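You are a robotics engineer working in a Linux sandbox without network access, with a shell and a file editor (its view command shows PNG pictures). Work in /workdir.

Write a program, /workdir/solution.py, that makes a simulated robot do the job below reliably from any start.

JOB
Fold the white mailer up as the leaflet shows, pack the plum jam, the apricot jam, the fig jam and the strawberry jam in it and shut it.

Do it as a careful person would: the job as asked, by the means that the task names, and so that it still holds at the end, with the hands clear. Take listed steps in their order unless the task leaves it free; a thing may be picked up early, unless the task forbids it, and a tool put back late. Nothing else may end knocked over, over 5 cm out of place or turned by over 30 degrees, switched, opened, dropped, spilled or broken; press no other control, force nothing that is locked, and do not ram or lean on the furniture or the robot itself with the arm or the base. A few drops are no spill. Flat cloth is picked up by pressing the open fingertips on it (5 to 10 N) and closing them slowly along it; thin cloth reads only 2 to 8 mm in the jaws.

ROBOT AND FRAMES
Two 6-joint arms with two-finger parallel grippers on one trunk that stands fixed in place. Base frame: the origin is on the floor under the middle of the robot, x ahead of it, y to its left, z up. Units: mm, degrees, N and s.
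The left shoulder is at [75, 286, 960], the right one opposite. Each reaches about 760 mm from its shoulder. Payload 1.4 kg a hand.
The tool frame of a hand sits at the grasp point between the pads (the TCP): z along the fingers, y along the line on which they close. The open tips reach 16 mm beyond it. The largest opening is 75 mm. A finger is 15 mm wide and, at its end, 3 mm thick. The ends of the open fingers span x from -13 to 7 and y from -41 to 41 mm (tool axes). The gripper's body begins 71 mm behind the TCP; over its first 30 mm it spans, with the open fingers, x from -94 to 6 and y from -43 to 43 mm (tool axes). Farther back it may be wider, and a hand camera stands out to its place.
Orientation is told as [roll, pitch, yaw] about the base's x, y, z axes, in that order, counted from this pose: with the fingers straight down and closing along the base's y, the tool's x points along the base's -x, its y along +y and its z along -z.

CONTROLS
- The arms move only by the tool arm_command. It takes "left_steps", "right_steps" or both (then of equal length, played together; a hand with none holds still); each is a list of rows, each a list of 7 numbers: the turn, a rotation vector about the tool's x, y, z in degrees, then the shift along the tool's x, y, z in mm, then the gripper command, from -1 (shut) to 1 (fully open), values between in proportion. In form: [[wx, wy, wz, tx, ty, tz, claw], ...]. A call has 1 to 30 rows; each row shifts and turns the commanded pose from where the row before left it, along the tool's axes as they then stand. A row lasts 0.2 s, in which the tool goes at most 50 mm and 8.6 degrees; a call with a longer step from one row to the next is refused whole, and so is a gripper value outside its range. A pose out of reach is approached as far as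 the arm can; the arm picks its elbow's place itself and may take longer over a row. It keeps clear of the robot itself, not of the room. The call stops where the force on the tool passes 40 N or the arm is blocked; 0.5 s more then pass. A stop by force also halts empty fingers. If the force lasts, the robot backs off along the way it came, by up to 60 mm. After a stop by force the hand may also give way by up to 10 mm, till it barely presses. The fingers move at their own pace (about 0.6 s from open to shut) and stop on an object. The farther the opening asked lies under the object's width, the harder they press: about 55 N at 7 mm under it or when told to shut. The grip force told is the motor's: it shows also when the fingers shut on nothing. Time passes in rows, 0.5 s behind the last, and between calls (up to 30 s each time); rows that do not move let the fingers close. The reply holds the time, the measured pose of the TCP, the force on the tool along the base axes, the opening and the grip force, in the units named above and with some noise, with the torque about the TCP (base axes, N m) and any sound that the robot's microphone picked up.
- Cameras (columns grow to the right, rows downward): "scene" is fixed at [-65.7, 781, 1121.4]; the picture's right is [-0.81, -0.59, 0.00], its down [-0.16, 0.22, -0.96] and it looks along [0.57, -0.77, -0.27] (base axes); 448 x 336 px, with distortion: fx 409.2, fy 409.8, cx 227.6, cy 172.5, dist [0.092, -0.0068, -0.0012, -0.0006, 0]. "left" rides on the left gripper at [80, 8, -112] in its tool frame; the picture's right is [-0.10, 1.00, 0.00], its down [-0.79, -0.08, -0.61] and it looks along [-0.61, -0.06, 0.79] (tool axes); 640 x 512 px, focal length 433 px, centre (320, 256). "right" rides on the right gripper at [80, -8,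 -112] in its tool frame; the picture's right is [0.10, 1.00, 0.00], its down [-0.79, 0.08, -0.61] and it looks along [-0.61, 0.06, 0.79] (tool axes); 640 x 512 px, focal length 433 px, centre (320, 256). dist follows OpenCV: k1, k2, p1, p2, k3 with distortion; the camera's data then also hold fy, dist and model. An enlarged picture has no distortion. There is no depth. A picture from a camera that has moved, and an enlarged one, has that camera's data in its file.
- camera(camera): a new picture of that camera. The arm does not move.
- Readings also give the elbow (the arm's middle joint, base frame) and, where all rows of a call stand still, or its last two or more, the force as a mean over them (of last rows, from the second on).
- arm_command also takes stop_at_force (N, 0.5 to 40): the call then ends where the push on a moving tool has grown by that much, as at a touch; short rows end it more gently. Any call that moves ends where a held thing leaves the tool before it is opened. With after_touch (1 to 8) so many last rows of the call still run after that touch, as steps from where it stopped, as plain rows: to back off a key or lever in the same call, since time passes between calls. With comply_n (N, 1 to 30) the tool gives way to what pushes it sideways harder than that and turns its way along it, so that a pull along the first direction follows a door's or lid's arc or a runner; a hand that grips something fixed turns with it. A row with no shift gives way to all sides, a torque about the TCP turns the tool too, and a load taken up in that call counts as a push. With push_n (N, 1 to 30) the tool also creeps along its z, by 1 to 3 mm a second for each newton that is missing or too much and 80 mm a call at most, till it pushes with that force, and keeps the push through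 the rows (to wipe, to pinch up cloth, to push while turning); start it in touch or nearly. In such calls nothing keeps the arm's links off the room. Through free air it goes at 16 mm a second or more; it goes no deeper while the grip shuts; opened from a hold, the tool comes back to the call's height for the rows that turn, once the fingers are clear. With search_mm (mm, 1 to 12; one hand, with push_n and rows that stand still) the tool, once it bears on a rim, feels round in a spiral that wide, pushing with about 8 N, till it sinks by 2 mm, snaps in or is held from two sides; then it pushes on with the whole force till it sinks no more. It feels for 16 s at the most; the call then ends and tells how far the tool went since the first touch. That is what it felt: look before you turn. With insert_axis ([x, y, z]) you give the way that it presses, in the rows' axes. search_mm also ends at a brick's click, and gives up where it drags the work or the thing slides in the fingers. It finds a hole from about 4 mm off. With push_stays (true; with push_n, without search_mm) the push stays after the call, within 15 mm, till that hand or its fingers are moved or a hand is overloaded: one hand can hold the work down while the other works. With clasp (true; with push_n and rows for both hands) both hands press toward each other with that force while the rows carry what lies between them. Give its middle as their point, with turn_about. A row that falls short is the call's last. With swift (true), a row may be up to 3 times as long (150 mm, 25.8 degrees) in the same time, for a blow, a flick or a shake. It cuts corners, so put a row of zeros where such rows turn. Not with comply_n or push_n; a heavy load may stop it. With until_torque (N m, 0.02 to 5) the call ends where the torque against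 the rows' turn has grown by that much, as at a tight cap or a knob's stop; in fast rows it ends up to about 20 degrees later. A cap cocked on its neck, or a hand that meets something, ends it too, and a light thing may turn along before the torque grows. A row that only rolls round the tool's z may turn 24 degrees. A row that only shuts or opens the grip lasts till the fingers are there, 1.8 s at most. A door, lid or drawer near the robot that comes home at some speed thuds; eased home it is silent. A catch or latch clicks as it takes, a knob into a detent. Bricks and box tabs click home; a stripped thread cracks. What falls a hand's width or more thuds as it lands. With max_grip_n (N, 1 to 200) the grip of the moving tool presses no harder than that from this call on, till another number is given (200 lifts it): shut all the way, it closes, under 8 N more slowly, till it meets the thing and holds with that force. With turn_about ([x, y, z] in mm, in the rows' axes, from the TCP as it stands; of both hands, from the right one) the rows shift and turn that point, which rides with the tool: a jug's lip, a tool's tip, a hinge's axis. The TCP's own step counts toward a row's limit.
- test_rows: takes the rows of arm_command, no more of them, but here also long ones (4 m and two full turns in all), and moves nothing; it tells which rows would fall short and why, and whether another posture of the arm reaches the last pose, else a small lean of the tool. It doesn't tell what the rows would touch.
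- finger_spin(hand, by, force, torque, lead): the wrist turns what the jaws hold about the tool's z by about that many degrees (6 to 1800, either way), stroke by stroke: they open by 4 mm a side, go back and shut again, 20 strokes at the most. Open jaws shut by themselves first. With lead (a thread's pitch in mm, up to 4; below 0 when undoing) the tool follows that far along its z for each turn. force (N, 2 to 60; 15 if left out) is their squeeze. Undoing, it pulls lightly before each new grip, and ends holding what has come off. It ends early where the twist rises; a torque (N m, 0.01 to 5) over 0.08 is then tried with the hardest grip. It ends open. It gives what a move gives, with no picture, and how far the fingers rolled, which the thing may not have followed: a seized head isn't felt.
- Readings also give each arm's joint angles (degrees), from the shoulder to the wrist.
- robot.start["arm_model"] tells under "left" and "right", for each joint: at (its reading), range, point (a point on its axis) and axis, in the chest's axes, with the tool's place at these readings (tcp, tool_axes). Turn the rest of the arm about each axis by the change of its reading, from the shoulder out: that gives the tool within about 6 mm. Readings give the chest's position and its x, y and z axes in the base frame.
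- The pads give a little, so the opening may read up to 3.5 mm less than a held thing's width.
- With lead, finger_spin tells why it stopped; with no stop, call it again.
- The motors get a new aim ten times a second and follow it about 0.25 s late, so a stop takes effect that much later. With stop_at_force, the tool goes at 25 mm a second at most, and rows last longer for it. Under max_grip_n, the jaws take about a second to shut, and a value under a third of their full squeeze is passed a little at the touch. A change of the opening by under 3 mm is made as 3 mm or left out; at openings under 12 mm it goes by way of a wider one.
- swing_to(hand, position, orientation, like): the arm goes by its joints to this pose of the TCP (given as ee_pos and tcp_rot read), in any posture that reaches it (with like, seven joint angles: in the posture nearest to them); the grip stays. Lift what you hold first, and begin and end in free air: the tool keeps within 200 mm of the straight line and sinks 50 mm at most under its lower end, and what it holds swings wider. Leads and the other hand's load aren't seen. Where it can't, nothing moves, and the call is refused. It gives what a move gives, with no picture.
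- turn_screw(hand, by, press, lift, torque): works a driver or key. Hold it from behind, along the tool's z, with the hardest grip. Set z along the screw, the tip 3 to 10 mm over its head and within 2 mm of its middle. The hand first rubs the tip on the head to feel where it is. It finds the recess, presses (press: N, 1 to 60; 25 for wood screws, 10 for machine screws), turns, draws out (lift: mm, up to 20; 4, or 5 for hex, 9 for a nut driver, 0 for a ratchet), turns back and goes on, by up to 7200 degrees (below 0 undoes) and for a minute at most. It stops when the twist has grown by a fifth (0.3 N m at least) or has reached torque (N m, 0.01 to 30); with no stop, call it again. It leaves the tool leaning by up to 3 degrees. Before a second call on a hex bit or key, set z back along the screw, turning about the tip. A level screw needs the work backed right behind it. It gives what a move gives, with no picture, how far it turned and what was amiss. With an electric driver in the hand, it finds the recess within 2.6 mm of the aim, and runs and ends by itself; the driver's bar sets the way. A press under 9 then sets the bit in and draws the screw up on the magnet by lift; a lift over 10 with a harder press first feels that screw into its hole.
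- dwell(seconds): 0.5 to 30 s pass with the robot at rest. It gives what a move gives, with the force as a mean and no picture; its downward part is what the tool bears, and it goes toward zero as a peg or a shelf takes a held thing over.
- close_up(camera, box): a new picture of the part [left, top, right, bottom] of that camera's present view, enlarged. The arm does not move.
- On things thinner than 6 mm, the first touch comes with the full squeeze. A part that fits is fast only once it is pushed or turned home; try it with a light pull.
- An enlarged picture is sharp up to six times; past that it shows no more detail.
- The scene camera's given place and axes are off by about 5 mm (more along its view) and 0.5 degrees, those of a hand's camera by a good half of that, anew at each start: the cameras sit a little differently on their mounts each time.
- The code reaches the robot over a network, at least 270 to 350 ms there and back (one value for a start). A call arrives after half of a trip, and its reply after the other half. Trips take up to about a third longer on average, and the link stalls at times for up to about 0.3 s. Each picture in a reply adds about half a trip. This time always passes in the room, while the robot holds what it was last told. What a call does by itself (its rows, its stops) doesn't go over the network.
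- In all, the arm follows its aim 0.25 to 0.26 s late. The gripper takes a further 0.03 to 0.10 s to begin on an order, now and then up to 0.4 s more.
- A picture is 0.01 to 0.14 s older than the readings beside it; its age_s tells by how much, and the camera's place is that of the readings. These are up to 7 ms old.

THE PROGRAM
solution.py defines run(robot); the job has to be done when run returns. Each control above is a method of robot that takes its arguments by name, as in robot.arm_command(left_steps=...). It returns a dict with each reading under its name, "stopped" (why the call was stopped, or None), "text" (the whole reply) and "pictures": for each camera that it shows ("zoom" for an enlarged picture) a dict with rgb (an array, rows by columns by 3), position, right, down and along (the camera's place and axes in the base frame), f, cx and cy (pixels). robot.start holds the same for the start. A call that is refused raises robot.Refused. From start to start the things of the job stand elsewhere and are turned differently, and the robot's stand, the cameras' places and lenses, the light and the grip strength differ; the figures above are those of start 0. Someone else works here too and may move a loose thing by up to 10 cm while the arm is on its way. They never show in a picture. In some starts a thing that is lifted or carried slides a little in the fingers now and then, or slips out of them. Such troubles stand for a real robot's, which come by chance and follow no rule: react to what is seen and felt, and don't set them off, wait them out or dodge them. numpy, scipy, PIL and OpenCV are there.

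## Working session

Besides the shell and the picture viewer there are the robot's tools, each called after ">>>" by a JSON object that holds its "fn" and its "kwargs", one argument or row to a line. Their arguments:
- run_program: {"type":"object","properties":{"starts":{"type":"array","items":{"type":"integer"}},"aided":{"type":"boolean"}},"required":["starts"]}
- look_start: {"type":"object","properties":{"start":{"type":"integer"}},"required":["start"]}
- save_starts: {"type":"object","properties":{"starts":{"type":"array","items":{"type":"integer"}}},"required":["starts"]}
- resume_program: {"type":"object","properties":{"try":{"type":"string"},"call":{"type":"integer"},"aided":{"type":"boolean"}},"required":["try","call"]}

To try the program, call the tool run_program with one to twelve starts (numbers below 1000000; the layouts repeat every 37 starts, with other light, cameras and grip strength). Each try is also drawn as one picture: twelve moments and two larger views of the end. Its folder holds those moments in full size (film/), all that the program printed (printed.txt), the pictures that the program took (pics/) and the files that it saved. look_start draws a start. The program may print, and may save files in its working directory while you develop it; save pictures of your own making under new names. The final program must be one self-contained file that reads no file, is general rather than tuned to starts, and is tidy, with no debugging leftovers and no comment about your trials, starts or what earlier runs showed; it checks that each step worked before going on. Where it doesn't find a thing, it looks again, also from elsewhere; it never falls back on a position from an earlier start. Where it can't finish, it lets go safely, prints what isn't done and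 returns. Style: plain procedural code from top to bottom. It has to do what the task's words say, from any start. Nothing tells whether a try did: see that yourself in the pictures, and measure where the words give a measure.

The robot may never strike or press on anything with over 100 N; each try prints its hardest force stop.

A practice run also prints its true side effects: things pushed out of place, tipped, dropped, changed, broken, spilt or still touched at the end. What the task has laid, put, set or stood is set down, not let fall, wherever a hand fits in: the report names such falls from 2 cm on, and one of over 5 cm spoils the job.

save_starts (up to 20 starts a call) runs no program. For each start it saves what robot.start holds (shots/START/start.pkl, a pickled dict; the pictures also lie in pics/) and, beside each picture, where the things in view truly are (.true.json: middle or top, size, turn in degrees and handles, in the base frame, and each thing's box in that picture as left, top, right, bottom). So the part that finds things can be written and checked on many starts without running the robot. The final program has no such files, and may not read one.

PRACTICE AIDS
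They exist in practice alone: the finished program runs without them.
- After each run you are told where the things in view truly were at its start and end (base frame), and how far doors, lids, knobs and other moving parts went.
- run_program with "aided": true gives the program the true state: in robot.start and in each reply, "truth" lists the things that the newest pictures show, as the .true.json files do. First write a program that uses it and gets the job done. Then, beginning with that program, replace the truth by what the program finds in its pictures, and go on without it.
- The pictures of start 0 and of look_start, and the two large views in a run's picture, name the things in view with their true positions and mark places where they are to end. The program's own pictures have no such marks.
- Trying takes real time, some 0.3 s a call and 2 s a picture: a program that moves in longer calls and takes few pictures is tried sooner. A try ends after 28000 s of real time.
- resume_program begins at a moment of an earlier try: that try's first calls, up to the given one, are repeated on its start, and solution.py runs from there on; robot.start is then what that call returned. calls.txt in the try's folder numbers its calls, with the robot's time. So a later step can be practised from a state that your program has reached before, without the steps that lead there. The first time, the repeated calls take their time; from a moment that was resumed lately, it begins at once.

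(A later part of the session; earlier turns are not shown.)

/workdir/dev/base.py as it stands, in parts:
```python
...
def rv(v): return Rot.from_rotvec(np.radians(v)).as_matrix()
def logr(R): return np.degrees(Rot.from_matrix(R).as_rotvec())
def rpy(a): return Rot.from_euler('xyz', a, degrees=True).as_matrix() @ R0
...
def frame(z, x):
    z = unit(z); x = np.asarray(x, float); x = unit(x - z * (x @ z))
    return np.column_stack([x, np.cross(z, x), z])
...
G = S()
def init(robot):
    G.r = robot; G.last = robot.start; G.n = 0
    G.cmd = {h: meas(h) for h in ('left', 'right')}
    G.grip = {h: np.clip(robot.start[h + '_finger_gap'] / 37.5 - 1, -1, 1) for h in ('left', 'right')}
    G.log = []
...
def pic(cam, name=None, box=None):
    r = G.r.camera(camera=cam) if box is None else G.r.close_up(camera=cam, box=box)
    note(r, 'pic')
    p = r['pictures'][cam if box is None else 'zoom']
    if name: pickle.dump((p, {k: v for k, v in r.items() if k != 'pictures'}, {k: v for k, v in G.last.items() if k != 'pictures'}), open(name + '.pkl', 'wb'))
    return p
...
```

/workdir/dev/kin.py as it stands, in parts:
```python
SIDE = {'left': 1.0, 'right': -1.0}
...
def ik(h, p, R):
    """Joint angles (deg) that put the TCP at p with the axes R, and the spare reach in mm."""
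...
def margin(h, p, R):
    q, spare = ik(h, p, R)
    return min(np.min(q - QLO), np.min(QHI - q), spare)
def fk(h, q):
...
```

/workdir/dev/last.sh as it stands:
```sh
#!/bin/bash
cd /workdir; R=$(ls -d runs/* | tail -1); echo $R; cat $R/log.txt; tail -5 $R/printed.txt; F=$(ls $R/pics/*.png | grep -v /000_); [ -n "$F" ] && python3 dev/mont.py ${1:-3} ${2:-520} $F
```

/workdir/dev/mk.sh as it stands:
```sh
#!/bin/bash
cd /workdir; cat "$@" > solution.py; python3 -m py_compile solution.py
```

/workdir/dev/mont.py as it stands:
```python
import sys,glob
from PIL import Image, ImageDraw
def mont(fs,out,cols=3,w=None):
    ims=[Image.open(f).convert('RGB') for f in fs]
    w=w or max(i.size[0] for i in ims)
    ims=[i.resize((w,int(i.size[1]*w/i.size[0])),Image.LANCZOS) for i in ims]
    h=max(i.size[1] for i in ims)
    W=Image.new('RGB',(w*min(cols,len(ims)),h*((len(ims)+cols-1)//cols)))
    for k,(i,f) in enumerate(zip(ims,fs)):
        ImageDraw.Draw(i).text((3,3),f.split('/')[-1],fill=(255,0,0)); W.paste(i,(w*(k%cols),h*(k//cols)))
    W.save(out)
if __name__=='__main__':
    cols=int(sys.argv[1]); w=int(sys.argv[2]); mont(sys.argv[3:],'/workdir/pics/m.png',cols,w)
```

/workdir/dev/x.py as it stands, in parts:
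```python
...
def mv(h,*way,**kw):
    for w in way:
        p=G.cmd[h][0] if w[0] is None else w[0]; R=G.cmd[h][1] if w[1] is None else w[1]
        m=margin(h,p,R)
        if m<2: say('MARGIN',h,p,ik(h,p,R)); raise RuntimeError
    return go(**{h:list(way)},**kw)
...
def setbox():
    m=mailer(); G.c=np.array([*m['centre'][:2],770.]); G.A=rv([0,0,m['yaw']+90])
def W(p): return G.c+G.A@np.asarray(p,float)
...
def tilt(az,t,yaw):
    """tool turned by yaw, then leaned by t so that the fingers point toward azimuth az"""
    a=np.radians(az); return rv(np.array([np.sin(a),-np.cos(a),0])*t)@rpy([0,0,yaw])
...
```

```bash
cd /workdir; dev/last.sh
```

```text
runs/012_start35
1  l [294.3 252.4 902.1] e [-5.7  2.4  2.1] F [ 1.8 -1.4  0. ]  ([388.0, 149.0, 771.0], -86.0, 0)  
2  r [417.8  83.4 796. ] e [-1.4 -4.   0.9] F [-0.4  0.2  0.8]  ([388.0, 149.0, 771.0], -86.0, 0)  
3  r [421.3  89.2 789. ] e [ 2.1  1.8 10.9] F [-2.8 -5.  13.5]  ([390.0, 152.0, 771.0], -86.0, 0)  
4  l [279.3 178.9 803.7] e [-4.9  2.1  0.3] F [-0.2  0.4  1.1]  ([390.0, 153.0, 771.0], -86.0, 0)  
6  l [302.3 181.2 791.3] e [-6.8  2.6 -0.1] F [-3.1  0.7  1.1]  ([394.0, 156.0, 771.0], -87.0, 0)  
7  l [311.3 177.5 801.2] e [ 1.2 -1.1 -1.3] F [ 0.   0.3 -0.5]  ([396.0, 157.0, 771.0], -88.0, 0)  
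8  l [312.5 178.2 810.4] e [ 0.3 -0.6 -0.9] F [ 0.7  0.7 -0.8]  ([396.0, 157.0, 771.0], -88.0, 0)  
9  l [316.6 178.2 819.2] e [ 0.8 -0.8 -0.4] F [ 0.  -0.4 -1.3]  ([396.0, 157.0, 771.0], -88.0, 0)  
10  l [324.4 179.2 830.3] e [ 0.7 -0.4 -0.4] F [-1.   0.1 -1.4]  ([396.0, 158.0, 771.0], -88.0, 0)  
11  l [279.9 174.4 830.7] e [ 1.1 -2.1  0. ] F [ 1.9 -0.6  0.4]  ([396.0, 158.0, 771.0], -88.0, 0)  
13  l [279.3 174.7 830.7] e [ 0.5 -1.8  0. ] F [ 1.4 -1.2 -0.6]  ([396.0, 158.0, 771.0], -88.0, 0)  
14  l [324.9 180.4 831.3] e [1.2 0.8 0.6] F [-1.2  1.   0.1]  ([396.0, 158.0, 771.0], -88.0, 0)  
15  l [336.1 180.  840.1] e [ 1.9 -0.3  0.9] F [-1.5  0.6  0.1]  ([396.0, 158.0, 771.0], -88.0, 0)  
16  l [337.6 182.5 844. ] e [-9.   1.3 -0.8] F [-7.5  0.1  4.2]  ([396.0, 158.0, 771.0], -88.0, 0)  
17  l [342.6 184.5 846.7] e [-17.4   2.4  -0.2] F [-13.9   0.8   7.9]  ([400.0, 158.0, 771.0], -88.0, 0)  
18  l [315.1 179.4 845.9] e [ 0.   0.4 -1. ] F [ 2.4 -0.5 -0.6]  ([401.0, 158.0, 771.0], -88.0, 0)  
20  l [314.5 179.2 845.7] e [-0.6  0.2 -1.2] F [1.2 0.6 0.4]  ([401.0, 159.0, 771.0], -88.0, 0)  
21  l [304.1 179.  853.4] e [-4.9  0.4 -2.4] F [ 0.6 -2.  -0.2]  ([401.0, 159.0, 771.0], -88.0, 0)  
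22  l [351.7 184.7 855.3] e [-2.2  3.   1.5] F [-2.1  1.1  1. ]  ([401.0, 159.0, 771.0], -88.0, 0)  
23  l [364.6 184.6 853.7] e [-2.7  2.   1.2] F [-2.7  0.8  0. ]  ([401.0, 159.0, 771.0], -88.0, 0)  
24  l [376.8 186.  850.5] e [-3.2  2.5  2.9] F [-6.4  2.4  4.9]  ([401.0, 159.0, 771.0], -88.0, 0)  
25  l [324.8 177.5 854.2] e [ 2.4 -2.   1.7] F [ 1.3 -1.  -0.8]  ([401.0, 159.0, 771.0], -88.0, 0)  
27  l [324.4 177.7 853.6] e [ 2.  -1.8  1.1] F [ 0.8 -1.1 -0.9]  ([401.0, 159.0, 771.0], -88.0, 0)  
28  l [373.1 187.1 849.6] e [-6.9  3.6  2. ] F [-10.6   2.    9.7]  ([401.0, 159.0, 771.0], -88.0, 0)  
29  l [381.7 188.6 846.6] e [-9.3  4.3  6.9] F [-24.6   3.6  27.2]  ([403.0, 158.0, 771.0], -88.0, 0)  
30  l [324.3 176.5 852.5] e [ 1.9 -3.   0. ] F [ 1.4 -0.6 -1.2]  ([403.0, 158.0, 771.0], -88.0, 0)  
32  l [323.7 177.  852.7] e [ 1.3 -2.5  0.2] F [ 1.  -0.9 -1.2]  ([403.0, 158.0, 771.0], -88.0, 0)  
33  l [323.4 177.3 852.9] e [ 1.  -2.2  0.4] F [-0.7 -0.4 -0.8]  ([403.0, 159.0, 771.0], -88.0, 0)  
```

```bash
cd /workdir; cat >> dev/kin.py <<'E'
def jac(h, q):
    """6x6 Jacobian of the TCP (mm and rad per rad)."""
    s = SIDE[h]; p, R, pts = fk(h, q)
    A = rv([0, 0, -s * q[0]]); n = A[:, 1]
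    up = (A @ rv([0, q[1] + q[2] + q[3] - 90, 0]))[:, 2]
    ax = [np.array([0, 0, -s]), n, n, n, s * up, -s * R[:, 2]]
    at = [np.array([60, 300 * s, 0]), pts[0], pts[1], pts[2], pts[3], pts[3]]
    return np.array([[*np.cross(a, p - o), *a] for a, o in zip(ax, at)]).T
E
cat > /tmp/t.py <<'E'
exec(open('dev/base.py').read());exec(open('dev/kin.py').read())
np.set_printoptions(precision=2,suppress=True,linewidth=200)
import matplotlib
E
python3 /tmp/t.py; cat > /tmp/t.py <<'E'
exec(open('dev/base.py').read());exec(open('dev/kin.py').read())
np.set_printoptions(precision=2,suppress=True,linewidth=200)
X=[];Y=[]
for run in ['008_start1','009_start1','012_start35']:
  L=pickle.load(open(f'runs/{run}/log.pkl','rb'))
  for tag,r,cmd in L:
    if 'left_ee_pos' not in r: continue
    for h in ('left','right'):
        q=np.delete(r[h+'_joint angles'],2); qc=ik(h,*cmd[h])[0]
        J=jac(h,q); tau=J[:3].T@np.array(r[h+'_contact_force'])/1000+J[3:].T@np.array(r[h+'_ft_torque'])
        X.append(q-qc);Y.append(tau)
        if run=='009_start1' and h=='right': print(q-qc,tau,r[h+'_contact_force'],r[h+'_ft_torque'])
X=np.array(X);Y=np.array(Y)
for j in range(6):
    k=np.polyfit(np.radians(X[:,j]),Y[:,j],1); print(j,k,np.std(Y[:,j]-np.polyval(k,np.radians(X[:,j]))),np.std(Y[:,j]))
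E
python3 /tmp/t.py
```

```text
[ 0.02 -0.09  0.04 -0.06  0.01  0.02] [ 0.08 -0.03 -0.16 -0.09 -0.02  0.  ] [0.5, 0.3, 0.3] [-0.03, 0.02, 0.01]
[ 0.02 -0.09  0.04 -0.06  0.01  0.02] [ 0.12  0.01  0.01 -0.01 -0.08  0.05] [0.0, 0.6, -0.1] [-0.02, -0.01, -0.02]
[ 0.02 -0.26 -0.41  1.73  0.4  -0.74] [-0.04 -0.46 -0.19  0.14 -0.05  0.  ] [-0.1, -0.3, 1.8] [-0.04, 0.04, 0.01]
[ 0.02 -0.18 -0.23  0.66  0.4  -0.54] [-0.07 -0.27 -0.18 -0.01  0.01 -0.02] [0.2, -0.2, 0.8] [0.0, -0.01, 0.02]
[-0.18 -0.36  0.04  1.28  1.14 -1.17] [-0.37 -0.69  0.45  0.79  0.19 -0.11] [-1.4, -2.8, 3.9] [-0.18, 0.0, 0.02]
[-0.24 -0.38  0.18  1.1   1.21 -1.14] [-0.75 -0.67  0.47  0.73  0.36 -0.16] [-0.9, -3.8, 3.6] [-0.11, -0.07, 0.01]
[-0.28 -0.06  0.12  1.17  1.29 -1.27] [-0.81  0.38  1.37  0.95  0.41 -0.2 ] [-1.5, -4.6, 0.9] [-0.01, 0.03, 0.01]
[-0.21  0.01  0.2   1.13  1.48 -1.4 ] [-0.85  0.6   1.35  0.83  0.52 -0.22] [-1.0, -4.4, 0.0] [-0.06, 0.02, 0.03]
[-0.24  0.22  0.15  1.1   1.76 -1.43] [-0.76  0.6   0.57  0.15  0.49 -0.13] [0.7, -2.4, -1.5] [-0.03, -0.03, 0.01]
[-0.17  0.32  0.21  1.17  1.95 -1.56] [-1.14  0.72  0.88  0.34  0.68 -0.21] [0.8, -3.9, -1.5] [-0.02, -0.02, 0.03]
[-0.2   0.31  0.27  1.04  2.23 -1.59] [-1.56  0.91  0.93  0.31  0.99 -0.28] [1.7, -4.8, -2.1] [-0.1, -0.04, 0.05]
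[-0.22  0.22  0.42  1.    2.32 -1.62] [-1.27  0.82  0.83  0.25  0.78 -0.21] [1.3, -3.9, -2.0] [-0.05, -0.03, 0.02]
[-0.28  0.22  0.64  0.93  2.38 -1.88] [-1.22  0.44  0.51  0.2   0.7  -0.21] [1.5, -3.6, -0.9] [-0.05, -0.01, 0.04]
[-0.49 -0.19  0.44  2.61  3.56 -2.5 ] [-1.37  0.32  1.69  1.29  0.79 -0.31] [-1.4, -6.8, 1.5] [-0.11, -0.03, 0.02]
0 [248.1   -0.09] 0.496508841633404 1.0181874703761506
1 [281.23  -0.32] 1.255982453243319 2.423255405193251
2 [178.38  -0.34] 0.6696256299512184 1.2244113888573915
3 [16.72  0.03] 0.27291116311220576 0.4543430251051745
4 [16.98 -0.02] 0.14781084905187714 0.30701266065201543
5 [ 8.28 -0.02] 0.08197358019329727 0.1672964582453792Traceback (most recent call last):
  File "/tmp/t.py", line 3, in <module>
    import matplotlib
ModuleNotFoundError: No module named 'matplotlib'
```

```bash
cd /workdir; cat > dev/card.py <<'E'
# The mailer's die line in mm: u runs from the front wall to the lid, v to the left, from the floor's middle.
def mirrored(pts, su=1, sv=1):
    return [(su * u, sv * v) for u, v in pts]
def both_sides(half):
    return half + mirrored(half[::-1], sv=-1)
def die_line():
    """name: (parent, a point on its crease, the direction in which it lies from there, outline)"""
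    notch = [(-120.0 + 10.5 * np.cos(a), 10.5 * np.sin(a)) for a in np.radians([15, 45, 70, 90])]
    corner = [(266.0 + 22 * np.sin(a), 49.5 + 22 * np.cos(a)) for a in np.radians([0, 22, 45, 68, 90])]
    P = {'floor': (None, (0, 0), (0, 0), both_sides([(-57.5, 88.2), (57.5, 88.2)])),
         'front': ('floor', (-57.5, 0), (-1, 0), both_sides(notch + [(-120.0, 84.8), (-57.5, 84.8)])),
         'back': ('floor', (57.5, 0), (1, 0), both_sides([(57.5, 84.8), (120.5, 84.8)])),
         'lid': ('back', (120.5, 0), (1, 0), both_sides([(120.5, 76.7), (232.3, 76.7)])),
         'tuck': ('lid', (232.3, 0), (1, 0), both_sides([(232.3, 71.5)] + corner))}
    ear = [(59.0, 84.8), (59.0, 132.0), (63.0, 136.0), (100.0, 136.0), (114.0, 113.0), (117.0, 84.8)]
    wing = [(122.0, 76.7), (123.5, 89.0), (131.0, 102.0), (145.0, 115.0), (169.0, 128.5), (203.0, 128.5), (222.0, 76.7)]
    for n, s in (('L', 1), ('R', -1)):
        P['outer' + n] = ('floor', (0, 88.2 * s), (0, s), mirrored([(-57, 88.2), (-57, 151.3), (57, 151.3), (57, 88.2)], sv=s))
        P['top' + n] = ('outer' + n, (0, 151.3 * s), (0, s), mirrored([(-53.8, 151.3), (-53.5, 158.0), (53.5, 158.0), (53.8, 151.3)], sv=s))
        P['inner' + n] = ('top' + n, (0, 158.0 * s), (0, s), mirrored([(-53.5, 158.0), (-50.5, 217.5), (50.5, 217.5), (53.5, 158.0)], sv=s))
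        P['fear' + n] = ('front', (0, 84.8 * s), (0, s), mirrored(ear, -1, s))
        P['bear' + n] = ('back', (0, 84.8 * s), (0, s), mirrored(ear, 1, s))
        P['wing' + n] = ('lid', (0, 76.7 * s), (0, s), mirrored(wing, 1, s))
    return P
PANELS = die_line()
SLOTS = [[(su * u, sv * v) for u, v in ((18, 79.5), (18, 83.5), (41, 83.5), (41, 79.5))] for su in (1, -1) for sv in (1, -1)]
HALF = 1.4
def panel_frames(folds):
    """name: (R, t), which take a point (u, v, height over the card's mid-plane) to the box frame."""
    out = {}
    for name, (parent, at, way, _) in PANELS.items():
        if parent is None:
            out[name] = (np.eye(3), np.array([0, 0, HALF])); continue
        R, t = out[parent]
        Q = rv(np.array([way[1], -way[0], 0.0]) * folds.get(name, 0.0)); a = np.array([*at, 0.0])
        out[name] = (R @ Q, t + R @ (a - Q @ a))
    return out
def inside(poly, p):
    return cv2.pointPolygonTest(np.float32(poly), (float(p[0]), float(p[1])), False) >= 0
def cut_edges(step=4.0):
    """Points along the cut edges, with their outward normals, by panel."""
    out = {}
    for name, (_, _, _, poly) in PANELS.items():
        pts = []
        for ring, sign in [(poly, 1)] + ([(s, -1) for s in SLOTS] if name == 'floor' else []):
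            for a, b in zip(np.array(ring, float), np.roll(np.array(ring, float), -1, 0)):
                L = np.linalg.norm(b - a)
                if L < 5: continue
                n = np.array([b[1] - a[1], a[0] - b[0]]) / L
                if inside(ring, (a + b) / 2 + 0.3 * n) == (sign > 0): n = -n
                k = max(1, int(L / step))
                for i in range(k):
                    p = a + (b - a) * (i + 0.5) / k
                    if sign < 0 or not any(inside(o[3], p + 3.0 * n) for m, o in PANELS.items() if m != name):
                        pts.append([*p, *n])
        out[name] = np.array(pts).reshape(-1, 4)
    return out
EDGES = cut_edges()
E
cat > dev/vis0.py <<'E'
from scipy.optimize import least_squares
def proj(p, P):
    d = np.asarray(P, float) - p['position']; z = np.maximum(d @ p['along'], 1.0)
    x = d @ p['right'] / z; y = d @ p['down'] / z
    if 'dist' in p:
        k1, k2, p1, p2, k3 = p['dist']; r2 = np.minimum(x * x + y * y, 1.5); k = 1 + r2 * (k1 + r2 * (k2 + r2 * k3))
        x, y = x * k + 2 * p1 * x * y + p2 * (r2 + 2 * x * x), y * k + p1 * (r2 + 2 * y * y) + 2 * p2 * x * y
    return np.stack([p['cx'] - 0.5 + p['f'] * x, p['cy'] - 0.5 + p.get('fy', p['f']) * y], -1)
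def sample(img, uv):
    uv = np.float32(uv); s = uv.shape[:-1]
    o = cv2.remap(img, uv.reshape(s[0], -1, 2), None, cv2.INTER_LINEAR, borderMode=cv2.BORDER_REPLICATE)
    return o.reshape(*s, *img.shape[2:])
def features(p):
    L = np.log(cv2.GaussianBlur(p['rgb'].astype(np.float32), (0, 0), 0.7) + 12)
    return np.dstack([L.mean(2), L[..., 0] - L[..., 2]]).astype(np.float32)
def fit_flat(p, c, A, reaches=(25, 12, 6, 4, 3), verbose=False):
    """6-dof pose of the flat blank in the camera's frame as read"""
    F = features(p); H, Wd = F.shape[:2]
    E = np.vstack(list(EDGES.values())); P = np.c_[E[:, :2], np.full(len(E), 2 * HALF)]; N = np.c_[E[:, 2:], np.zeros(len(E))]
    x = np.zeros(6)
    def world(x, P): return c + x[:3] + P @ (rv(x[3:]) @ A).T
    for reach in reaches:
        uv = proj(p, world(x, P)); T = proj(p, world(x, P + np.cross(N, [0, 0, 1]))) - uv
        n = np.c_[T[:, 1], -T[:, 0]]; n /= np.linalg.norm(n, axis=1)[:, None] + 1e-9
        n *= np.sign(np.sum(n * (proj(p, world(x, P + N)) - uv), 1))[:, None]
        s = np.arange(-reach - 2, reach + 2.01, 0.5)
        prof = sample(F, uv[:, None] + s[None, :, None] * n[:, None])
        d = prof[:, 4:] - prof[:, :-4]; ss = s[2:-2]
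        score = 2.0 * d[..., 1] + np.abs(d[..., 0]) * 0.5
        dark = np.minimum(prof[:, :-4, 0], 9) < np.log(75)
        score[dark] = 0
        k = np.argmax(score, 1); i = np.arange(len(k)); kk = np.clip(k, 1, len(ss) - 2)
        a, b, cc = score[i, kk - 1], score[i, kk], score[i, kk + 1]
        off = ss[kk] + 0.5 * np.clip(0.5 * (a - cc) / np.minimum(a - 2 * b + cc, -1e-6), -1, 1)
        ok = (b > 0.15) & (uv[:, 0] > 3) & (uv[:, 0] < Wd - 4) & (uv[:, 1] > 3) & (uv[:, 1] < H - 4) & (prof[..., 0].min(1) > np.log(35))
        tgt = uv + off[:, None] * n
        def res(x): return np.r_[np.sum((proj(p, world(x, P[ok])) - tgt[ok]) * n[ok], 1), x[:3] / 30, x[3:] / 5]
        x = least_squares(res, x, loss='cauchy', f_scale=max(0.7, reach / 5)).x
    r = res(x)[:-6]
    return c + x[:3], rv(x[3:]) @ A, dict(n=ok.sum(), inl=(np.abs(r) < 1.5).sum(), rms=np.median(np.abs(r)), uv=proj(p, world(x, P)), ok=ok, r=r, P=P, N=N, tgt=tgt, nn=n)
E
cat > /tmp/t.py <<'E'
for f in ['base','kin','card','vis0']: exec(open(f'dev/{f}.py').read())
import json
np.set_printoptions(precision=1,suppress=True,linewidth=200)
ims=[]
for s in range(37):
    d=pickle.load(open(f'shots/{s}/start.pkl','rb')); p=d['pictures']['left']
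    m=[t for t in json.load(open(f'shots/{s}/pics/000_scene.true.json'))['things'] if t['name']=='white mailer'][0]
    c=np.array([*m['centre'][:2],770.]);A=rv([0,0,m['yaw']+90])
    c2,A2,i=fit_flat(p,c,A,(40,25,12,6,4,3))
    # true pose of the tcp = T_true * T_seen^-1 * read
    Q=A@A2.T; tcp=np.array(d['left_ee_pos']); t2=c+Q@(tcp-c2)
    print(s,'tcp err',t2-tcp,'rot',logr(Q),i['n'],i['inl'],round(i['rms'],2))
    im=p['rgb'].copy()
    for u,o in zip(i['uv'],i['ok']): cv2.circle(im,(int(round(u[0])),int(round(u[1]))),1,(0,255,0) if o else (255,0,0),-1)
    ims.append(cv2.resize(im,(400,320)))
cv2.imwrite('pics/m.png',np.vstack([np.hstack(ims[4*i:4*i+4]) for i in range(3)])[...,::-1])
E
python3 /tmp/t.py
```

```text
0 tcp err [ 7.3 23.8 -8.8] rot [ 2.8  2.  -1.5] 258 221 0.69
1 tcp err [-6.6  1.6 -4.6] rot [-0.8  0.   0.2] 246 184 0.38
2 tcp err [ 2.3 -3.3 -5.2] rot [-2.  -0.1 -1.5] 261 235 0.59
3 tcp err [ 10.7  13.7 -12.2] rot [3.2 1.2 4.2] 343 273 0.66
4 tcp err [ 2.5  9.2 -5.4] rot [1.  1.9 0.1] 233 191 0.57
5 tcp err [ -4.   -1.2 -11.7] rot [-0.3  1.8 -1. ] 318 250 0.48
6 tcp err [-1.1 -2.6 -2.6] rot [-4.   2.7 -0.5] 245 199 0.54
7 tcp err [ 1.3  2.8 -6.8] rot [-0.4 -0.7  2.5] 271 220 0.57
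8 tcp err [ 8.2  2.  -5.9] rot [ 2.2 -0.3  0.5] 262 205 0.63
9 tcp err [ 0.7 14.9 -3.1] rot [-0.1  4.5 -2. ] 261 194 0.6
10 tcp err [ 1.3  0.1 -5.6] rot [ 0.1 -0.8  1.2] 200 159 0.43
11 tcp err [ 1.   4.8 -4.4] rot [0.1 1.6 1.6] 266 225 0.52
12 tcp err [-3.4 -1.8 -9.9] rot [ 1.1 -2.8  4.3] 260 212 0.45
13 tcp err [  3.3   1.5 -11.3] rot [-0.3  0.3  1.2] 366 272 0.69
14 tcp err [ 0.3  3.6 -8.7] rot [ 1.1  0.5 -1.5] 247 198 0.6
15 tcp err [ 5.1 10.8 -8.6] rot [ 1.7  3.1 -1.1] 261 215 0.49
16 tcp err [  5.    0.5 -13.3] rot [ 0.3  0.5 -1.2] 232 189 0.53
17 tcp err [ 6.3  3.4 -6. ] rot [1.2 0.2 1.2] 262 212 0.59
18 tcp err [  4.2   3.7 -12.1] rot [1.6 1.2 3.8] 272 220 0.49
19 tcp err [ 2.9  2.1 -8. ] rot [-0.5  0.5  1. ] 175 155 0.52
20 tcp err [ 0.6  6.7 -6.3] rot [ 0.4  1.5 -2.2] 303 211 0.69
21 tcp err [ 2.5 -5.5 -6.9] rot [-0.9 -3.2 -0.9] 268 224 0.48
22 tcp err [ 1.1  0.2 -3.5] rot [-0.7 -0.4 -0.3] 274 241 0.55
23 tcp err [ 6.5 11.8 -3.6] rot [2.2 2.4 2. ] 274 220 0.54
24 tcp err [ 7.3 11.  -9. ] rot [1.4 3.8 2.6] 229 173 0.47
25 tcp err [-1.9  1.1 -8.7] rot [-1.6 -0.5 -2.2] 240 200 0.49
26 tcp err [  4.8   0.3 -11.6] rot [1.3 1.7 1.9] 272 205 0.68
27 tcp err [ 1.5  4.3 -9.4] rot [3.6 1.6 1.1] 347 239 0.75
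28 tcp err [1.4 6.7 0. ] rot [2.6 1.6 1. ] 261 223 0.55
29 tcp err [ -1.5  -1.1 -10.3] rot [-0.3 -2.1 -1. ] 281 211 0.67
30 tcp err [-0.4 -3.4 -2.5] rot [-0.6 -2.8 -0.4] 289 253 0.58
31 tcp err [ 2.9  1.4 -2.4] rot [1.  1.1 3.5] 314 231 0.74
32 tcp err [-1.1 -5.6 -4.5] rot [-0.2 -1.3  0.5] 302 230 0.67
33 tcp err [-0.8 -2.9  1.7] rot [-1.3 -0.8  1. ] 295 257 0.5
34 tcp err [ 3.9 -2.6 -9.6] rot [-1.9 -2.5  1.2] 285 242 0.56
35 tcp err [  4.7   0.7 -10.3] rot [ 1.9 -2.2 -3.1] 296 242 0.57
36 tcp err [-2.5  0.6 -8.2] rot [-2.3 -1.2 -1.3] 306 241 0.51
```

View /workdir/pics/m.png

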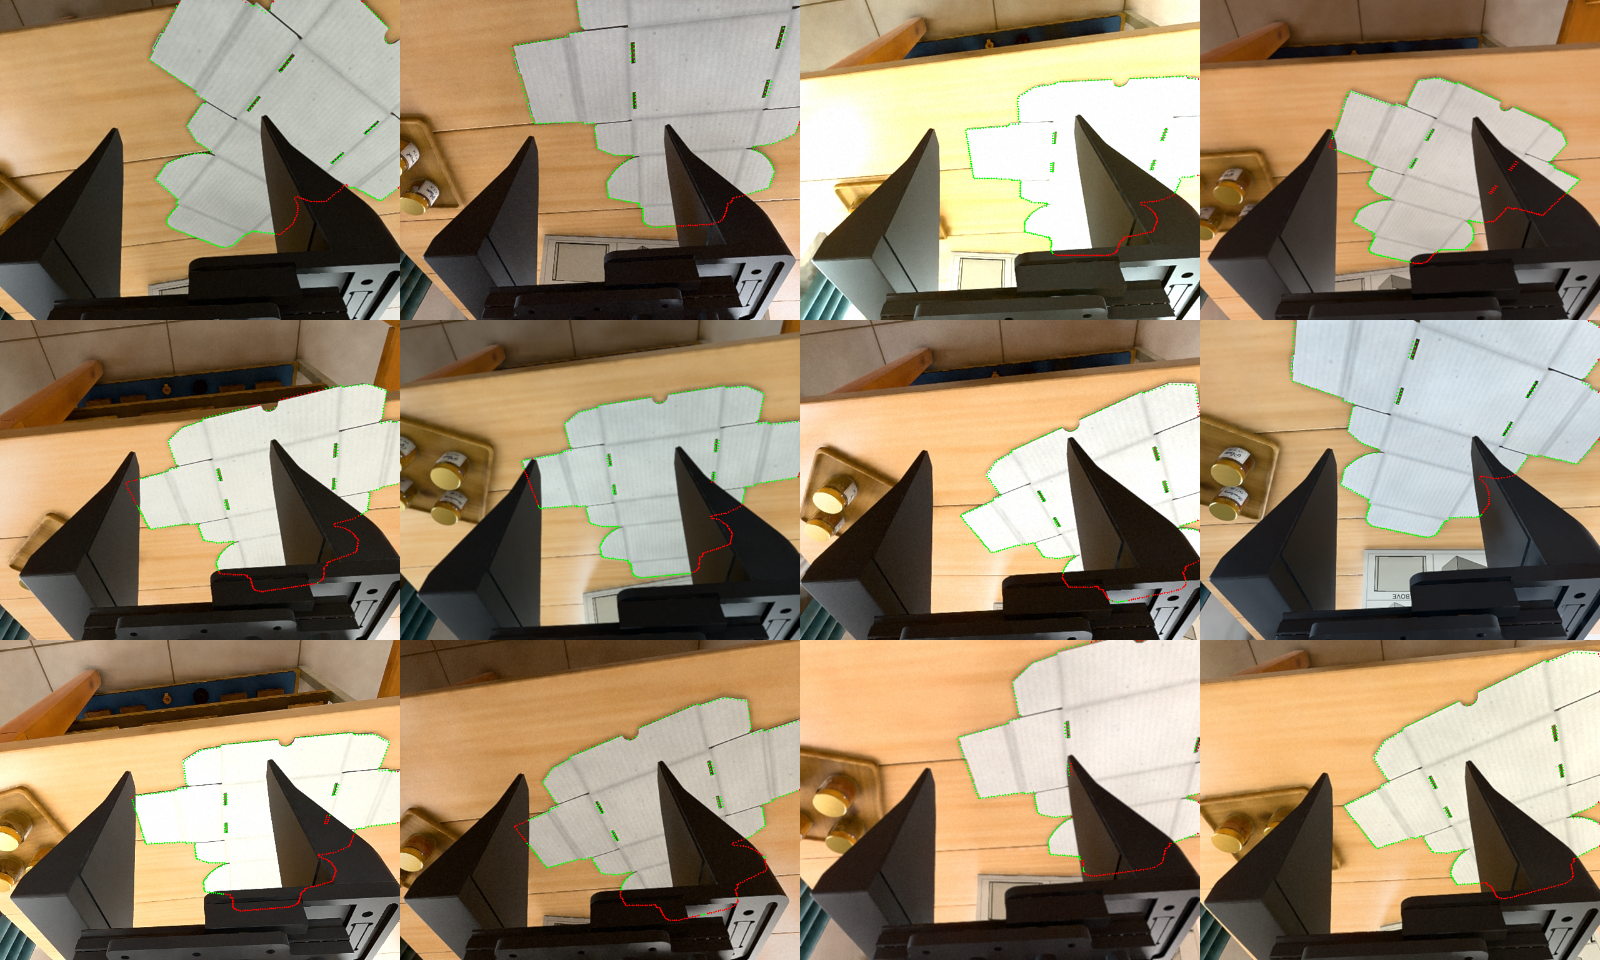

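```bash
cd /workdir; cat > dev/e6.py <<'E'
def run(robot):
    init(robot); setbox()
    rng=np.random.default_rng(1)
    for h in ('left','right'):
        o='right' if h=='left' else 'left'; s=SIDE[h]
        mv(o,([260,-480*s,980],rpy([0,0,0]),1))
        k=0
        while k<26:
            p=W([rng.uniform(-90,120),rng.uniform(-150,150),rng.uniform(40,140)])
            R=tilt(rng.uniform(-180,180),rng.uniform(0,40),rng.uniform(-110,110)+(-30 if s>0 else 40))
            if p[0]<290 or p[0]>520 or (s<0 and p[1]>200) or p[1]<40 or (p-250*R[:,2])[0]<230: continue
            p0,Q0=G.cmd[h]; d=logr(Q0.T@R)
            if min(margin(h,p0+(p-p0)*t,Q0@rv(d*t)) for t in np.linspace(0.1,1,10))<5: continue
            cam=p+R@[80,8*s,-112]; al=R@[-.61,0,.79]
            if al[2]>-0.6 or cam[0]<220: continue
            hit=G.A.T@(cam+al*(772-cam[2])/al[2]-G.c)
            if not(-100<hit[0]<200 and abs(hit[1])<140): continue
            mv(h,(p,R,1 if k%2 else -1)); mv(h,(None,None)); pic(h,f'c_{h}_{k}'); k+=1
        mv(h,(G.cmd[h][0]+[0,0,50],None))
        mv(h,([330,200*s,950],rpy([0,0,0])))
E
dev/mk.sh dev/base.py dev/kin.py dev/x.py dev/e6.py
```

```text
(no output)
```

>>> {"fn": "run_program", "kwargs": {
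  "starts": [35,23],
  "aided": true
}}

```text
start 35: the program ran to its end; ended at 256 s after 162 calls; force stops 0; side effects: none; picture: runs/013_start35/film.png
truly, at the start (base frame, mm): white mailer middle [388.0, 149.0, 771.0], turned -86.0 degrees; plum jam middle [497.0, -108.0, 799.0], turned -120.0 degrees; white mailer inside top [392.0, 149.0, 773.0], turned -86.0 degrees; apricot jam middle [443.0, -167.0, 799.0], turned -144.0 degrees; fig jam middle [502.0, -221.0, 799.0], turned -120.0 degrees; strawberry jam middle [556.0, -162.0, 799.0], turned -144.0 degrees; white mailer front wall middle [300.0, 142.0, 771.0], turned to 0.0 degrees (shut 90.0, open 0.0); white mailer right front ear middle [309.0, 32.0, 771.0], turned to -0.0 degrees (shut 90.0, open 0.0); white mailer right inner wall middle [402.0, -40.0, 771.0], turned to 0.0 degrees (shut 90.0, open 0.0); white mailer right wall top middle [400.0, -6.0, 771.0], turned to 0.0 degrees (shut 90.0, open 0.0); white mailer right outer wall middle [397.0, 29.0, 771.0], turned to -0.0 degrees (shut 90.0, open 0.0); jam tray middle [499.0, -164.0, 776.0], turned -132.0 degrees; white mailer left front ear middle [293.0, 252.0, 771.0], turned to -0.0 degrees (shut 90.0, open 0.0); white mailer left outer wall middle [379.0, 268.0, 771.0], turned to -0.0 degrees (shut 90.0, open 0.0); white mailer back wall middle [477.0, 155.0, 771.0], turned to -0.0 degrees (shut 90.0, open 0.0); white mailer right back ear middle [484.0, 45.0, 771.0], turned to 0.0 degrees (shut 90.0, open 0.0)
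truly, at the end (base frame, mm): white mailer middle [388.0, 149.0, 771.0], turned -86.0 degrees; plum jam middle [497.0, -108.0, 799.0], turned -120.0 degrees; white mailer inside top [392.0, 149.0, 773.0], turned -86.0 degrees; apricot jam middle [443.0, -167.0, 799.0], turned -144.0 degrees; fig jam middle [502.0, -221.0, 799.0], turned -120.0 degrees; strawberry jam middle [556.0, -162.0, 799.0], turned -144.0 degrees; jam tray middle [499.0, -164.0, 776.0], turned -132.0 degrees; white mailer right inner wall middle [402.0, -40.0, 771.0], turned to 0.0 degrees (shut 90.0, open 0.0); white mailer right wall top middle [400.0, -6.0, 771.0], turned to 0.0 degrees (shut 90.0, open 0.0); white mailer left inner wall middle [374.0, 337.0, 771.0], turned to 0.0 degrees (shut 90.0, open 0.0); white mailer right front ear middle [309.0, 32.0, 771.0], turned to -0.0 degrees (shut 90.0, open 0.0); white mailer right outer wall middle [397.0, 29.0, 771.0], turned to -0.0 degrees (shut 90.0, open 0.0); white mailer left wall top middle [377.0, 303.0, 771.0], turned to 0.0 degrees (shut 90.0, open 0.0); white mailer left front ear middle [293.0, 252.0, 771.0], turned to -0.0 degrees (shut 90.0, open 0.0); white mailer left outer wall middle [379.0, 268.0, 771.0], turned to -0.0 degrees (shut 90.0, open 0.0); white mailer right back ear middle [484.0, 45.0, 771.0], turned to 0.0 degrees (shut 90.0, open 0.0)
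truly, parts that move: white mailer front wall turns from 90 (shut) to 0 (open) degrees: 0 at the start, 0 to 0 on the way, 0 at the end; white mailer right front ear turns from 90 (shut) to 0 (open) degrees: -0 at the start, -0 to -0 on the way, -0 at the end; white mailer right inner wall turns from 90 (shut) to 0 (open) degrees: 0 at the start, 0 to 0 on the way, 0 at the end; white mailer right wall top turns from 90 (shut) to 0 (open) degrees: 0 at the start, 0 to 0 on the way, 0 at the end; white mailer right outer wall turns from 90 (shut) to 0 (open) degrees: -0 at the start, -0 to -0 on the way, -0 at the end; white mailer left front ear turns from 90 (shut) to 0 (open) degrees: -0 at the start, -0 to -0 on the way, -0 at the end; white mailer left outer wall turns from 90 (shut) to 0 (open) degrees: -0 at the start, -0 to -0 on the way, -0 at the end; white mailer back wall turns from 90 (shut) to 0 (open) degrees: -0 at the start, -0 to -0 on the way, -0 at the end

start 23: the program ran to its end; ended at 259 s after 162 calls; force stops 0; side effects: none; picture: runs/013_start23/film.png
truly, at the start (base frame, mm): white mailer middle [383.0, 187.0, 771.0], turned -76.0 degrees; plum jam middle [562.0, -252.0, 799.0], turned 136.0 degrees; white mailer inside top [387.0, 188.0, 773.0], turned -76.0 degrees; apricot jam middle [518.0, -186.0, 799.0], turned 112.0 degrees; fig jam middle [451.0, -231.0, 799.0], turned 136.0 degrees; strawberry jam middle [496.0, -297.0, 799.0], turned 112.0 degrees; white mailer right front ear middle [325.0, 58.0, 771.0], turned to -0.0 degrees (shut 90.0, open 0.0); white mailer front wall middle [297.0, 164.0, 771.0], turned to 0.0 degrees (shut 90.0, open 0.0); white mailer right outer wall middle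 [413.0, 70.0, 771.0], turned to -0.0 degrees (shut 90.0, open 0.0); white mailer right wall top middle [421.0, 37.0, 771.0], turned to 0.0 degrees (shut 90.0, open 0.0); white mailer right inner wall middle [430.0, 3.0, 771.0], turned to 0.0 degrees (shut 90.0, open 0.0); white mailer left front ear middle [270.0, 272.0, 771.0], turned to -0.0 degrees (shut 90.0, open 0.0); white mailer right back ear middle [495.0, 101.0, 771.0], turned to 0.0 degrees (shut 90.0, open 0.0); white mailer back wall middle [469.0, 209.0, 771.0], turned to -0.0 degrees (shut 90.0, open 0.0); white mailer left outer wall middle [353.0, 303.0, 771.0], turned to -0.0 degrees (shut 90.0, open 0.0); white mailer left wall top middle [344.0, 337.0, 771.0], turned to 0.0 degrees (shut 90.0, open 0.0)
truly, at the end (base frame, mm): white mailer middle [383.0, 187.0, 771.0], turned -76.0 degrees; plum jam middle [562.0, -252.0, 799.0], turned 136.0 degrees; white mailer inside top [387.0, 188.0, 773.0], turned -76.0 degrees; apricot jam middle [518.0, -186.0, 799.0], turned 112.0 degrees; fig jam middle [451.0, -231.0, 799.0], turned 136.0 degrees; strawberry jam middle [496.0, -297.0, 799.0], turned 112.0 degrees; white mailer left inner wall middle [336.0, 370.0, 771.0], turned to 0.0 degrees (shut 90.0, open 0.0); jam tray middle [507.0, -241.0, 776.0], turned 124.0 degrees; white mailer left wall top middle [344.0, 337.0, 771.0], turned to 0.0 degrees (shut 90.0, open 0.0); white mailer left outer wall middle [353.0, 303.0, 771.0], turned to -0.0 degrees (shut 90.0, open 0.0); white mailer left front ear middle [270.0, 272.0, 771.0], turned to -0.0 degrees (shut 90.0, open 0.0); white mailer right inner wall middle [430.0, 3.0, 771.0], turned to 0.0 degrees (shut 90.0, open 0.0); white mailer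 right wall top middle [421.0, 37.0, 771.0], turned to 0.0 degrees (shut 90.0, open 0.0); white mailer left back ear middle [440.0, 315.0, 771.0], turned to 0.0 degrees (shut 90.0, open 0.0); white mailer right front ear middle [325.0, 58.0, 771.0], turned to -0.0 degrees (shut 90.0, open 0.0); white mailer right outer wall middle [413.0, 70.0, 771.0], turned to -0.0 degrees (shut 90.0, open 0.0)
truly, parts that move: white mailer right front ear turns from 90 (shut) to 0 (open) degrees: -0 at the start, -0 to -0 on the way, -0 at the end; white mailer front wall turns from 90 (shut) to 0 (open) degrees: 0 at the start, 0 to 0 on the way, 0 at the end; white mailer right outer wall turns from 90 (shut) to 0 (open) degrees: -0 at the start, -0 to -0 on the way, -0 at the end; white mailer right wall top turns from 90 (shut) to 0 (open) degrees: 0 at the start, 0 to 0 on the way, 0 at the end; white mailer right inner wall turns from 90 (shut) to 0 (open) degrees: 0 at the start, 0 to 0 on the way, 0 at the end; white mailer left front ear turns from 90 (shut) to 0 (open) degrees: -0 at the start, -0 to -0 on the way, -0 at the end; white mailer right back ear turns from 90 (shut) to 0 (open) degrees: 0 at the start, 0 to 0 on the way, 0 at the end; white mailer back wall turns from 90 (shut) to 0 (open) degrees: -0 at the start, -0 to -0 on the way, -0 at the end
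```

```bash
cd /workdir; cat > dev/cal1.py <<'E'
for f in ['base','kin','card','vis0']: exec(open(f'dev/{f}.py').read())
import json,glob
np.set_printoptions(precision=2,suppress=True,linewidth=200)
D={}
for run in ['013_start35','013_start23']:
  for h in ('left','right'):
    L=[]
    for k in range(26):
        p,r,last=pickle.load(open(f'runs/{run}/c_{h}_{k}.pkl','rb'))
        m=[t for t in r['truth'] if t['name']=='white mailer'][0]
        c=np.array([*m['centre'][:2],770.]);A=rv([0,0,m['yaw']+90])
        c2,A2,i=fit_flat(p,c,A,(60,40,25,12,6,4,3))
        Q=A@A2.T; tcp=np.array(last[h+'_ee_pos']); t2=c+Q@(tcp-c2)
        q=np.delete(last[h+'_joint angles'],2)
        if run=='013_start35': print(h,k,'tcp err',t2-tcp,'rot',logr(Q),i['n'],i['inl'],round(i['rms'],2),q)
        L.append(dict(p={k:v for k,v in p.items() if k!='rgb'},last=last,c=c,A=A,c2=c2,A2=A2,i=i,q=q))
    D[run,h]=L
pickle.dump(D,open('/tmp/cal.pkl','wb'))
E
python3 dev/cal1.py
```

```text
left 0 tcp err [ 3.55 -6.98 -5.64] rot [ 0.49 -1.52 -3.32] 132 113 0.4 [  8.1  40.3  89.1  62.9  91.6 -38. ]
left 1 tcp err [ 1.51 -4.6  -2.46] rot [ 2.15 -1.42 -3.07] 149 105 0.5 [ 16.8  18.9 115.3  41.   90.3 -34.7]
left 2 tcp err [-3.91  2.9  -9.38] rot [ 2.89 -2.23 -2.52] 190 132 0.45 [ 24.3  12.5 118.9  37.8  74.6 101.3]
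left 3 tcp err [ -7.46 -22.81   6.66] rot [5.63 1.14 1.44] 85 52 1.06 [ 1.8 41.9 75.  61.3 83.2 75.8]
left 4 tcp err [ 0.58  0.72 -9.83] rot [ 2.34 -1.13 -4.11] 92 72 0.68 [ 14.9  31.8 102.5  66.4  75.3  60.2]
left 5 tcp err [ 3.55 -1.78 -5.17] rot [ 1.43 -1.43 -3.14] 173 128 0.47 [ 22.9  24.3  97.3  64.7  88.7 -10.4]
left 6 tcp err [ 5.14 -3.39 -2.71] rot [ 1.25 -1.23 -3.46] 173 122 0.47 [ 37.8  30.  104.7  58.5 111.7  -5. ]
left 7 tcp err [ 4.14 -1.33 -9.84] rot [ 2.37 -3.05 -2.21] 125 105 0.46 [ 36.6  25.7 106.2  38.   84.2  23.8]
left 8 tcp err [-20.38  21.04  16.84] rot [  3.35 -10.14  -4.18] 63 41 0.84 [ 28.7  33.  101.6  38.3  93.1 -81.8]
left 9 tcp err [ 0.43 -6.33 -2.37] rot [-0.36 -0.93 -2.95] 88 65 0.51 [ 26.5  33.5 100.2  57.5 107.  -79.1]
left 10 tcp err [-4.74  1.73 -6.89] rot [ 1.66 -1.22 -3.32] 118 97 0.68 [  1.2  25.5 104.8  44.2  75.4  68.8]
left 11 tcp err [ 9.55  3.09 28.38] rot [ 7.82  6.28 -7.57] 74 44 1.13 [ 26.6  48.2  70.5  62.4  89.5 -45.9]
left 12 tcp err [-33.16 -11.33   0.18] rot [ 4.   -3.1  -0.72] 87 56 0.46 [ 15.3  17.1 125.   23.7  89.2 -20.1]
left 13 tcp err [-0.72  5.63 -4.97] rot [ 2.43 -1.67 -3.  ] 250 209 0.57 [ 40.8  15.9 109.4  51.8  96.  109.8]
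left 14 tcp err [ 1.51 -8.5  -4.31] rot [ 5.22 -2.35 -3.36] 78 46 1.02 [ 46.1  28.6 108.5  41.7  99.8 -35.4]
left 15 tcp err [ 0.55 -4.73 -2.67] rot [ 0.69 -0.25 -2.51] 87 66 0.48 [ 23.6  21.4 116.5  41.2  90.1 -97.9]
left 16 tcp err [-1.74 -9.67 -2.66] rot [ 1.3 -0.9 -3.1] 141 117 0.51 [  9.9  25.8 104.9  49.5  92.  -93.8]
left 17 tcp err [ 0.74  3.53 -8.72] rot [ 2.49 -1.44 -2.92] 232 176 0.57 [ 12.   15.9 109.2  52.   79.6  53.2]
left 18 tcp err [  6.8   -6.02 -10.9 ] rot [ 0.33  2.29 -3.94] 59 53 0.38 [ 22.6  35.6  97.8  67.7  92.5 -49.4]
left 19 tcp err [ 81.64  21.24 -37.96] rot [-9.42 38.99  5.99] 55 37 0.74 [ 47.9  18.6 120.9  41.7 109.1 -83.2]
left 20 tcp err [ 2.62 -0.14 -1.85] rot [ 2.65 -0.91 -2.98] 166 125 0.62 [ 34.6  21.8 107.3  49.2 105.1  42.3]
left 21 tcp err [-2.1   2.7  -4.04] rot [ 2.47 -0.97 -3.14] 151 122 0.44 [ 27.7  15.2 114.7  45.7  90.4  99.6]
left 22 tcp err [ 2.33 -4.74 -3.23] rot [ 1.03 -1.54 -3.23] 96 77 0.35 [ 21.4  43.5  77.7  74.   84.6 -53. ]
left 23 tcp err [ 0.3  -2.16 -7.49] rot [ 2.83 -1.88 -2.38] 131 104 0.49 [24.  47.4 61.6 68.9 77.5  3.1]
left 24 tcp err [-6.62 -0.1   2.4 ] rot [ 0.95 -1.47 -4.95] 118 81 0.86 [ 27.8  50.   63.2  69.8 101.3   1.4]
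left 25 tcp err [ -2.45  -8.36 -21.51] rot [-1.18 -2.72 -2.34] 97 57 0.61 [ 29.2  30.9  92.5  57.8  79.5 -17.9]
right 0 tcp err [  0.87  -1.41 -15.12] rot [ 0.14  0.   -1.72] 126 100 0.55 [ 63.6  35.3  92.9  42.9 100.9 -60.8]
right 1 tcp err [ 8.38 -4.43 -5.91] rot [ 0.05  6.88 -1.69] 75 55 0.48 [47.6 38.5 90.6 40.7 81.2 98.9]
right 2 tcp err [  3.32   1.99 -10.84] rot [-0.72  1.77 -1.12] 145 117 0.46 [43.6 60.2 43.8 57.2 62.3 55. ]
right 3 tcp err [  2.34   0.31 -14.68] rot [-0.17  0.73 -1.84] 167 112 0.44 [47.1 60.7 47.4 62.6 64.6 30. ]
right 4 tcp err [  3.25   0.07 -14.93] rot [ 0.19  0.31 -1.11] 139 114 0.57 [34.  57.6 56.1 45.2 64.7 54.1]
right 5 tcp err [  6.33  -3.06 -17.37] rot [-0.39 -0.59 -1.48] 69 61 0.35 [47.3 63.  47.1 69.7 88.3 48.6]
right 6 tcp err [  1.16  -7.63 -13.34] rot [ 1.82  0.52 -1.23] 93 78 0.32 [ 43.5  46.2  80.5  45.   90.8 112.1]
right 7 tcp err [  0.45   4.92 -11.4 ] rot [ 0.16  0.32 -1.09] 219 178 0.56 [28.9 56.9 55.5 52.3 57.7 32.1]
right 8 tcp err [  1.36  -3.47 -17.83] rot [ 0.3   0.15 -0.83] 175 154 0.6 [ 41.2  32.8  97.4  19.2  69.6 109.7]
right 9 tcp err [ 13.58   0.7  -24.95] rot [ 3.8   2.96 -0.58] 102 58 1.23 [38.6 48.6 69.2 44.4 80.3 39.7]
right 10 tcp err [  4.02  -0.11 -15.24] rot [-1.74  1.4  -1.48] 108 75 0.76 [53.9 65.8 41.2 73.3 87.7 78. ]
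right 11 tcp err [  0.41   1.55 -13.25] rot [-0.55  0.62 -1.42] 170 145 0.27 [52.3 53.2 59.7 53.3 85.8 -3.7]
right 12 tcp err [ -8.54  -7.84 -16.21] rot [ 1.57 -1.25 -1.16] 85 56 0.87 [38.  56.6 63.  36.5 82.  99.1]
right 13 tcp err [  2.7    1.01 -13.31] rot [ 0.21  0.16 -1.2 ] 147 107 0.5 [26.9 61.5 58.7 44.3 56.5 66. ]
right 14 tcp err [  7.11   1.15 -12.25] rot [-1.01  2.5  -1.06] 138 115 0.46 [51.9 49.4 62.2 41.3 72.3 68.3]
right 15 tcp err [ 8.73 -5.42 -9.06] rot [ 2.43  6.11 -1.21] 80 45 1.02 [ 53.8  59.9  51.8  65.3 102.   14. ]
right 16 tcp err [  9.8   -2.66 -10.34] rot [ 0.56  7.49 -3.53] 71 49 0.76 [43.9 52.1 68.4 42.  77.9 78.5]
right 17 tcp err [ -6.7  -17.45 -23.02] rot [ 4.02 -3.37 -2.88] 105 77 0.63 [ 53.3  58.7  48.4  72.6  79.6 -26. ]
right 18 tcp err [ 13.79  -0.65 -27.01] rot [5.16 5.98 0.79] 72 41 1.1 [38.5 53.9 67.9 41.2 73.3 62.7]
right 19 tcp err [ 6.61 -6.39 -7.6 ] rot [ 2.3   1.53 -4.  ] 45 36 0.36 [ 56.1  36.9  95.1  27.5 101.1 -95.4]
right 20 tcp err [  2.07   1.89 -15.87] rot [-0.5   0.93 -1.26] 184 134 0.61 [ 65.5  46.1  65.   60.  115.3 -72.2]
right 21 tcp err [ -4.42   3.16 -13.81] rot [-0.02  0.68 -1.4 ] 254 224 0.5 [ 41.1  44.9  66.   42.4  88.5 -95. ]
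right 22 tcp err [13.13  2.55  7.57] rot [ 1.05  9.48 -2.96] 105 57 1.1 [49.  46.9 65.  69.  90.9 54.5]
right 23 tcp err [  5.23  -3.48 -13.64] rot [ 0.87  0.2  -1.48] 154 127 0.43 [42.8 61.1 43.2 75.4 90.7 52.7]
right 24 tcp err [  5.52  -7.25 -15.21] rot [ 0.12  0.11 -1.84] 109 84 0.37 [46.7 51.6 65.8 67.4 87.3 88.4]
right 25 tcp err [ 17.1    4.07 -27.27] rot [-8.19  0.07 -1.29] 92 47 1.38 [40.4 44.1 76.7 37.2 89.1 68.6]
```

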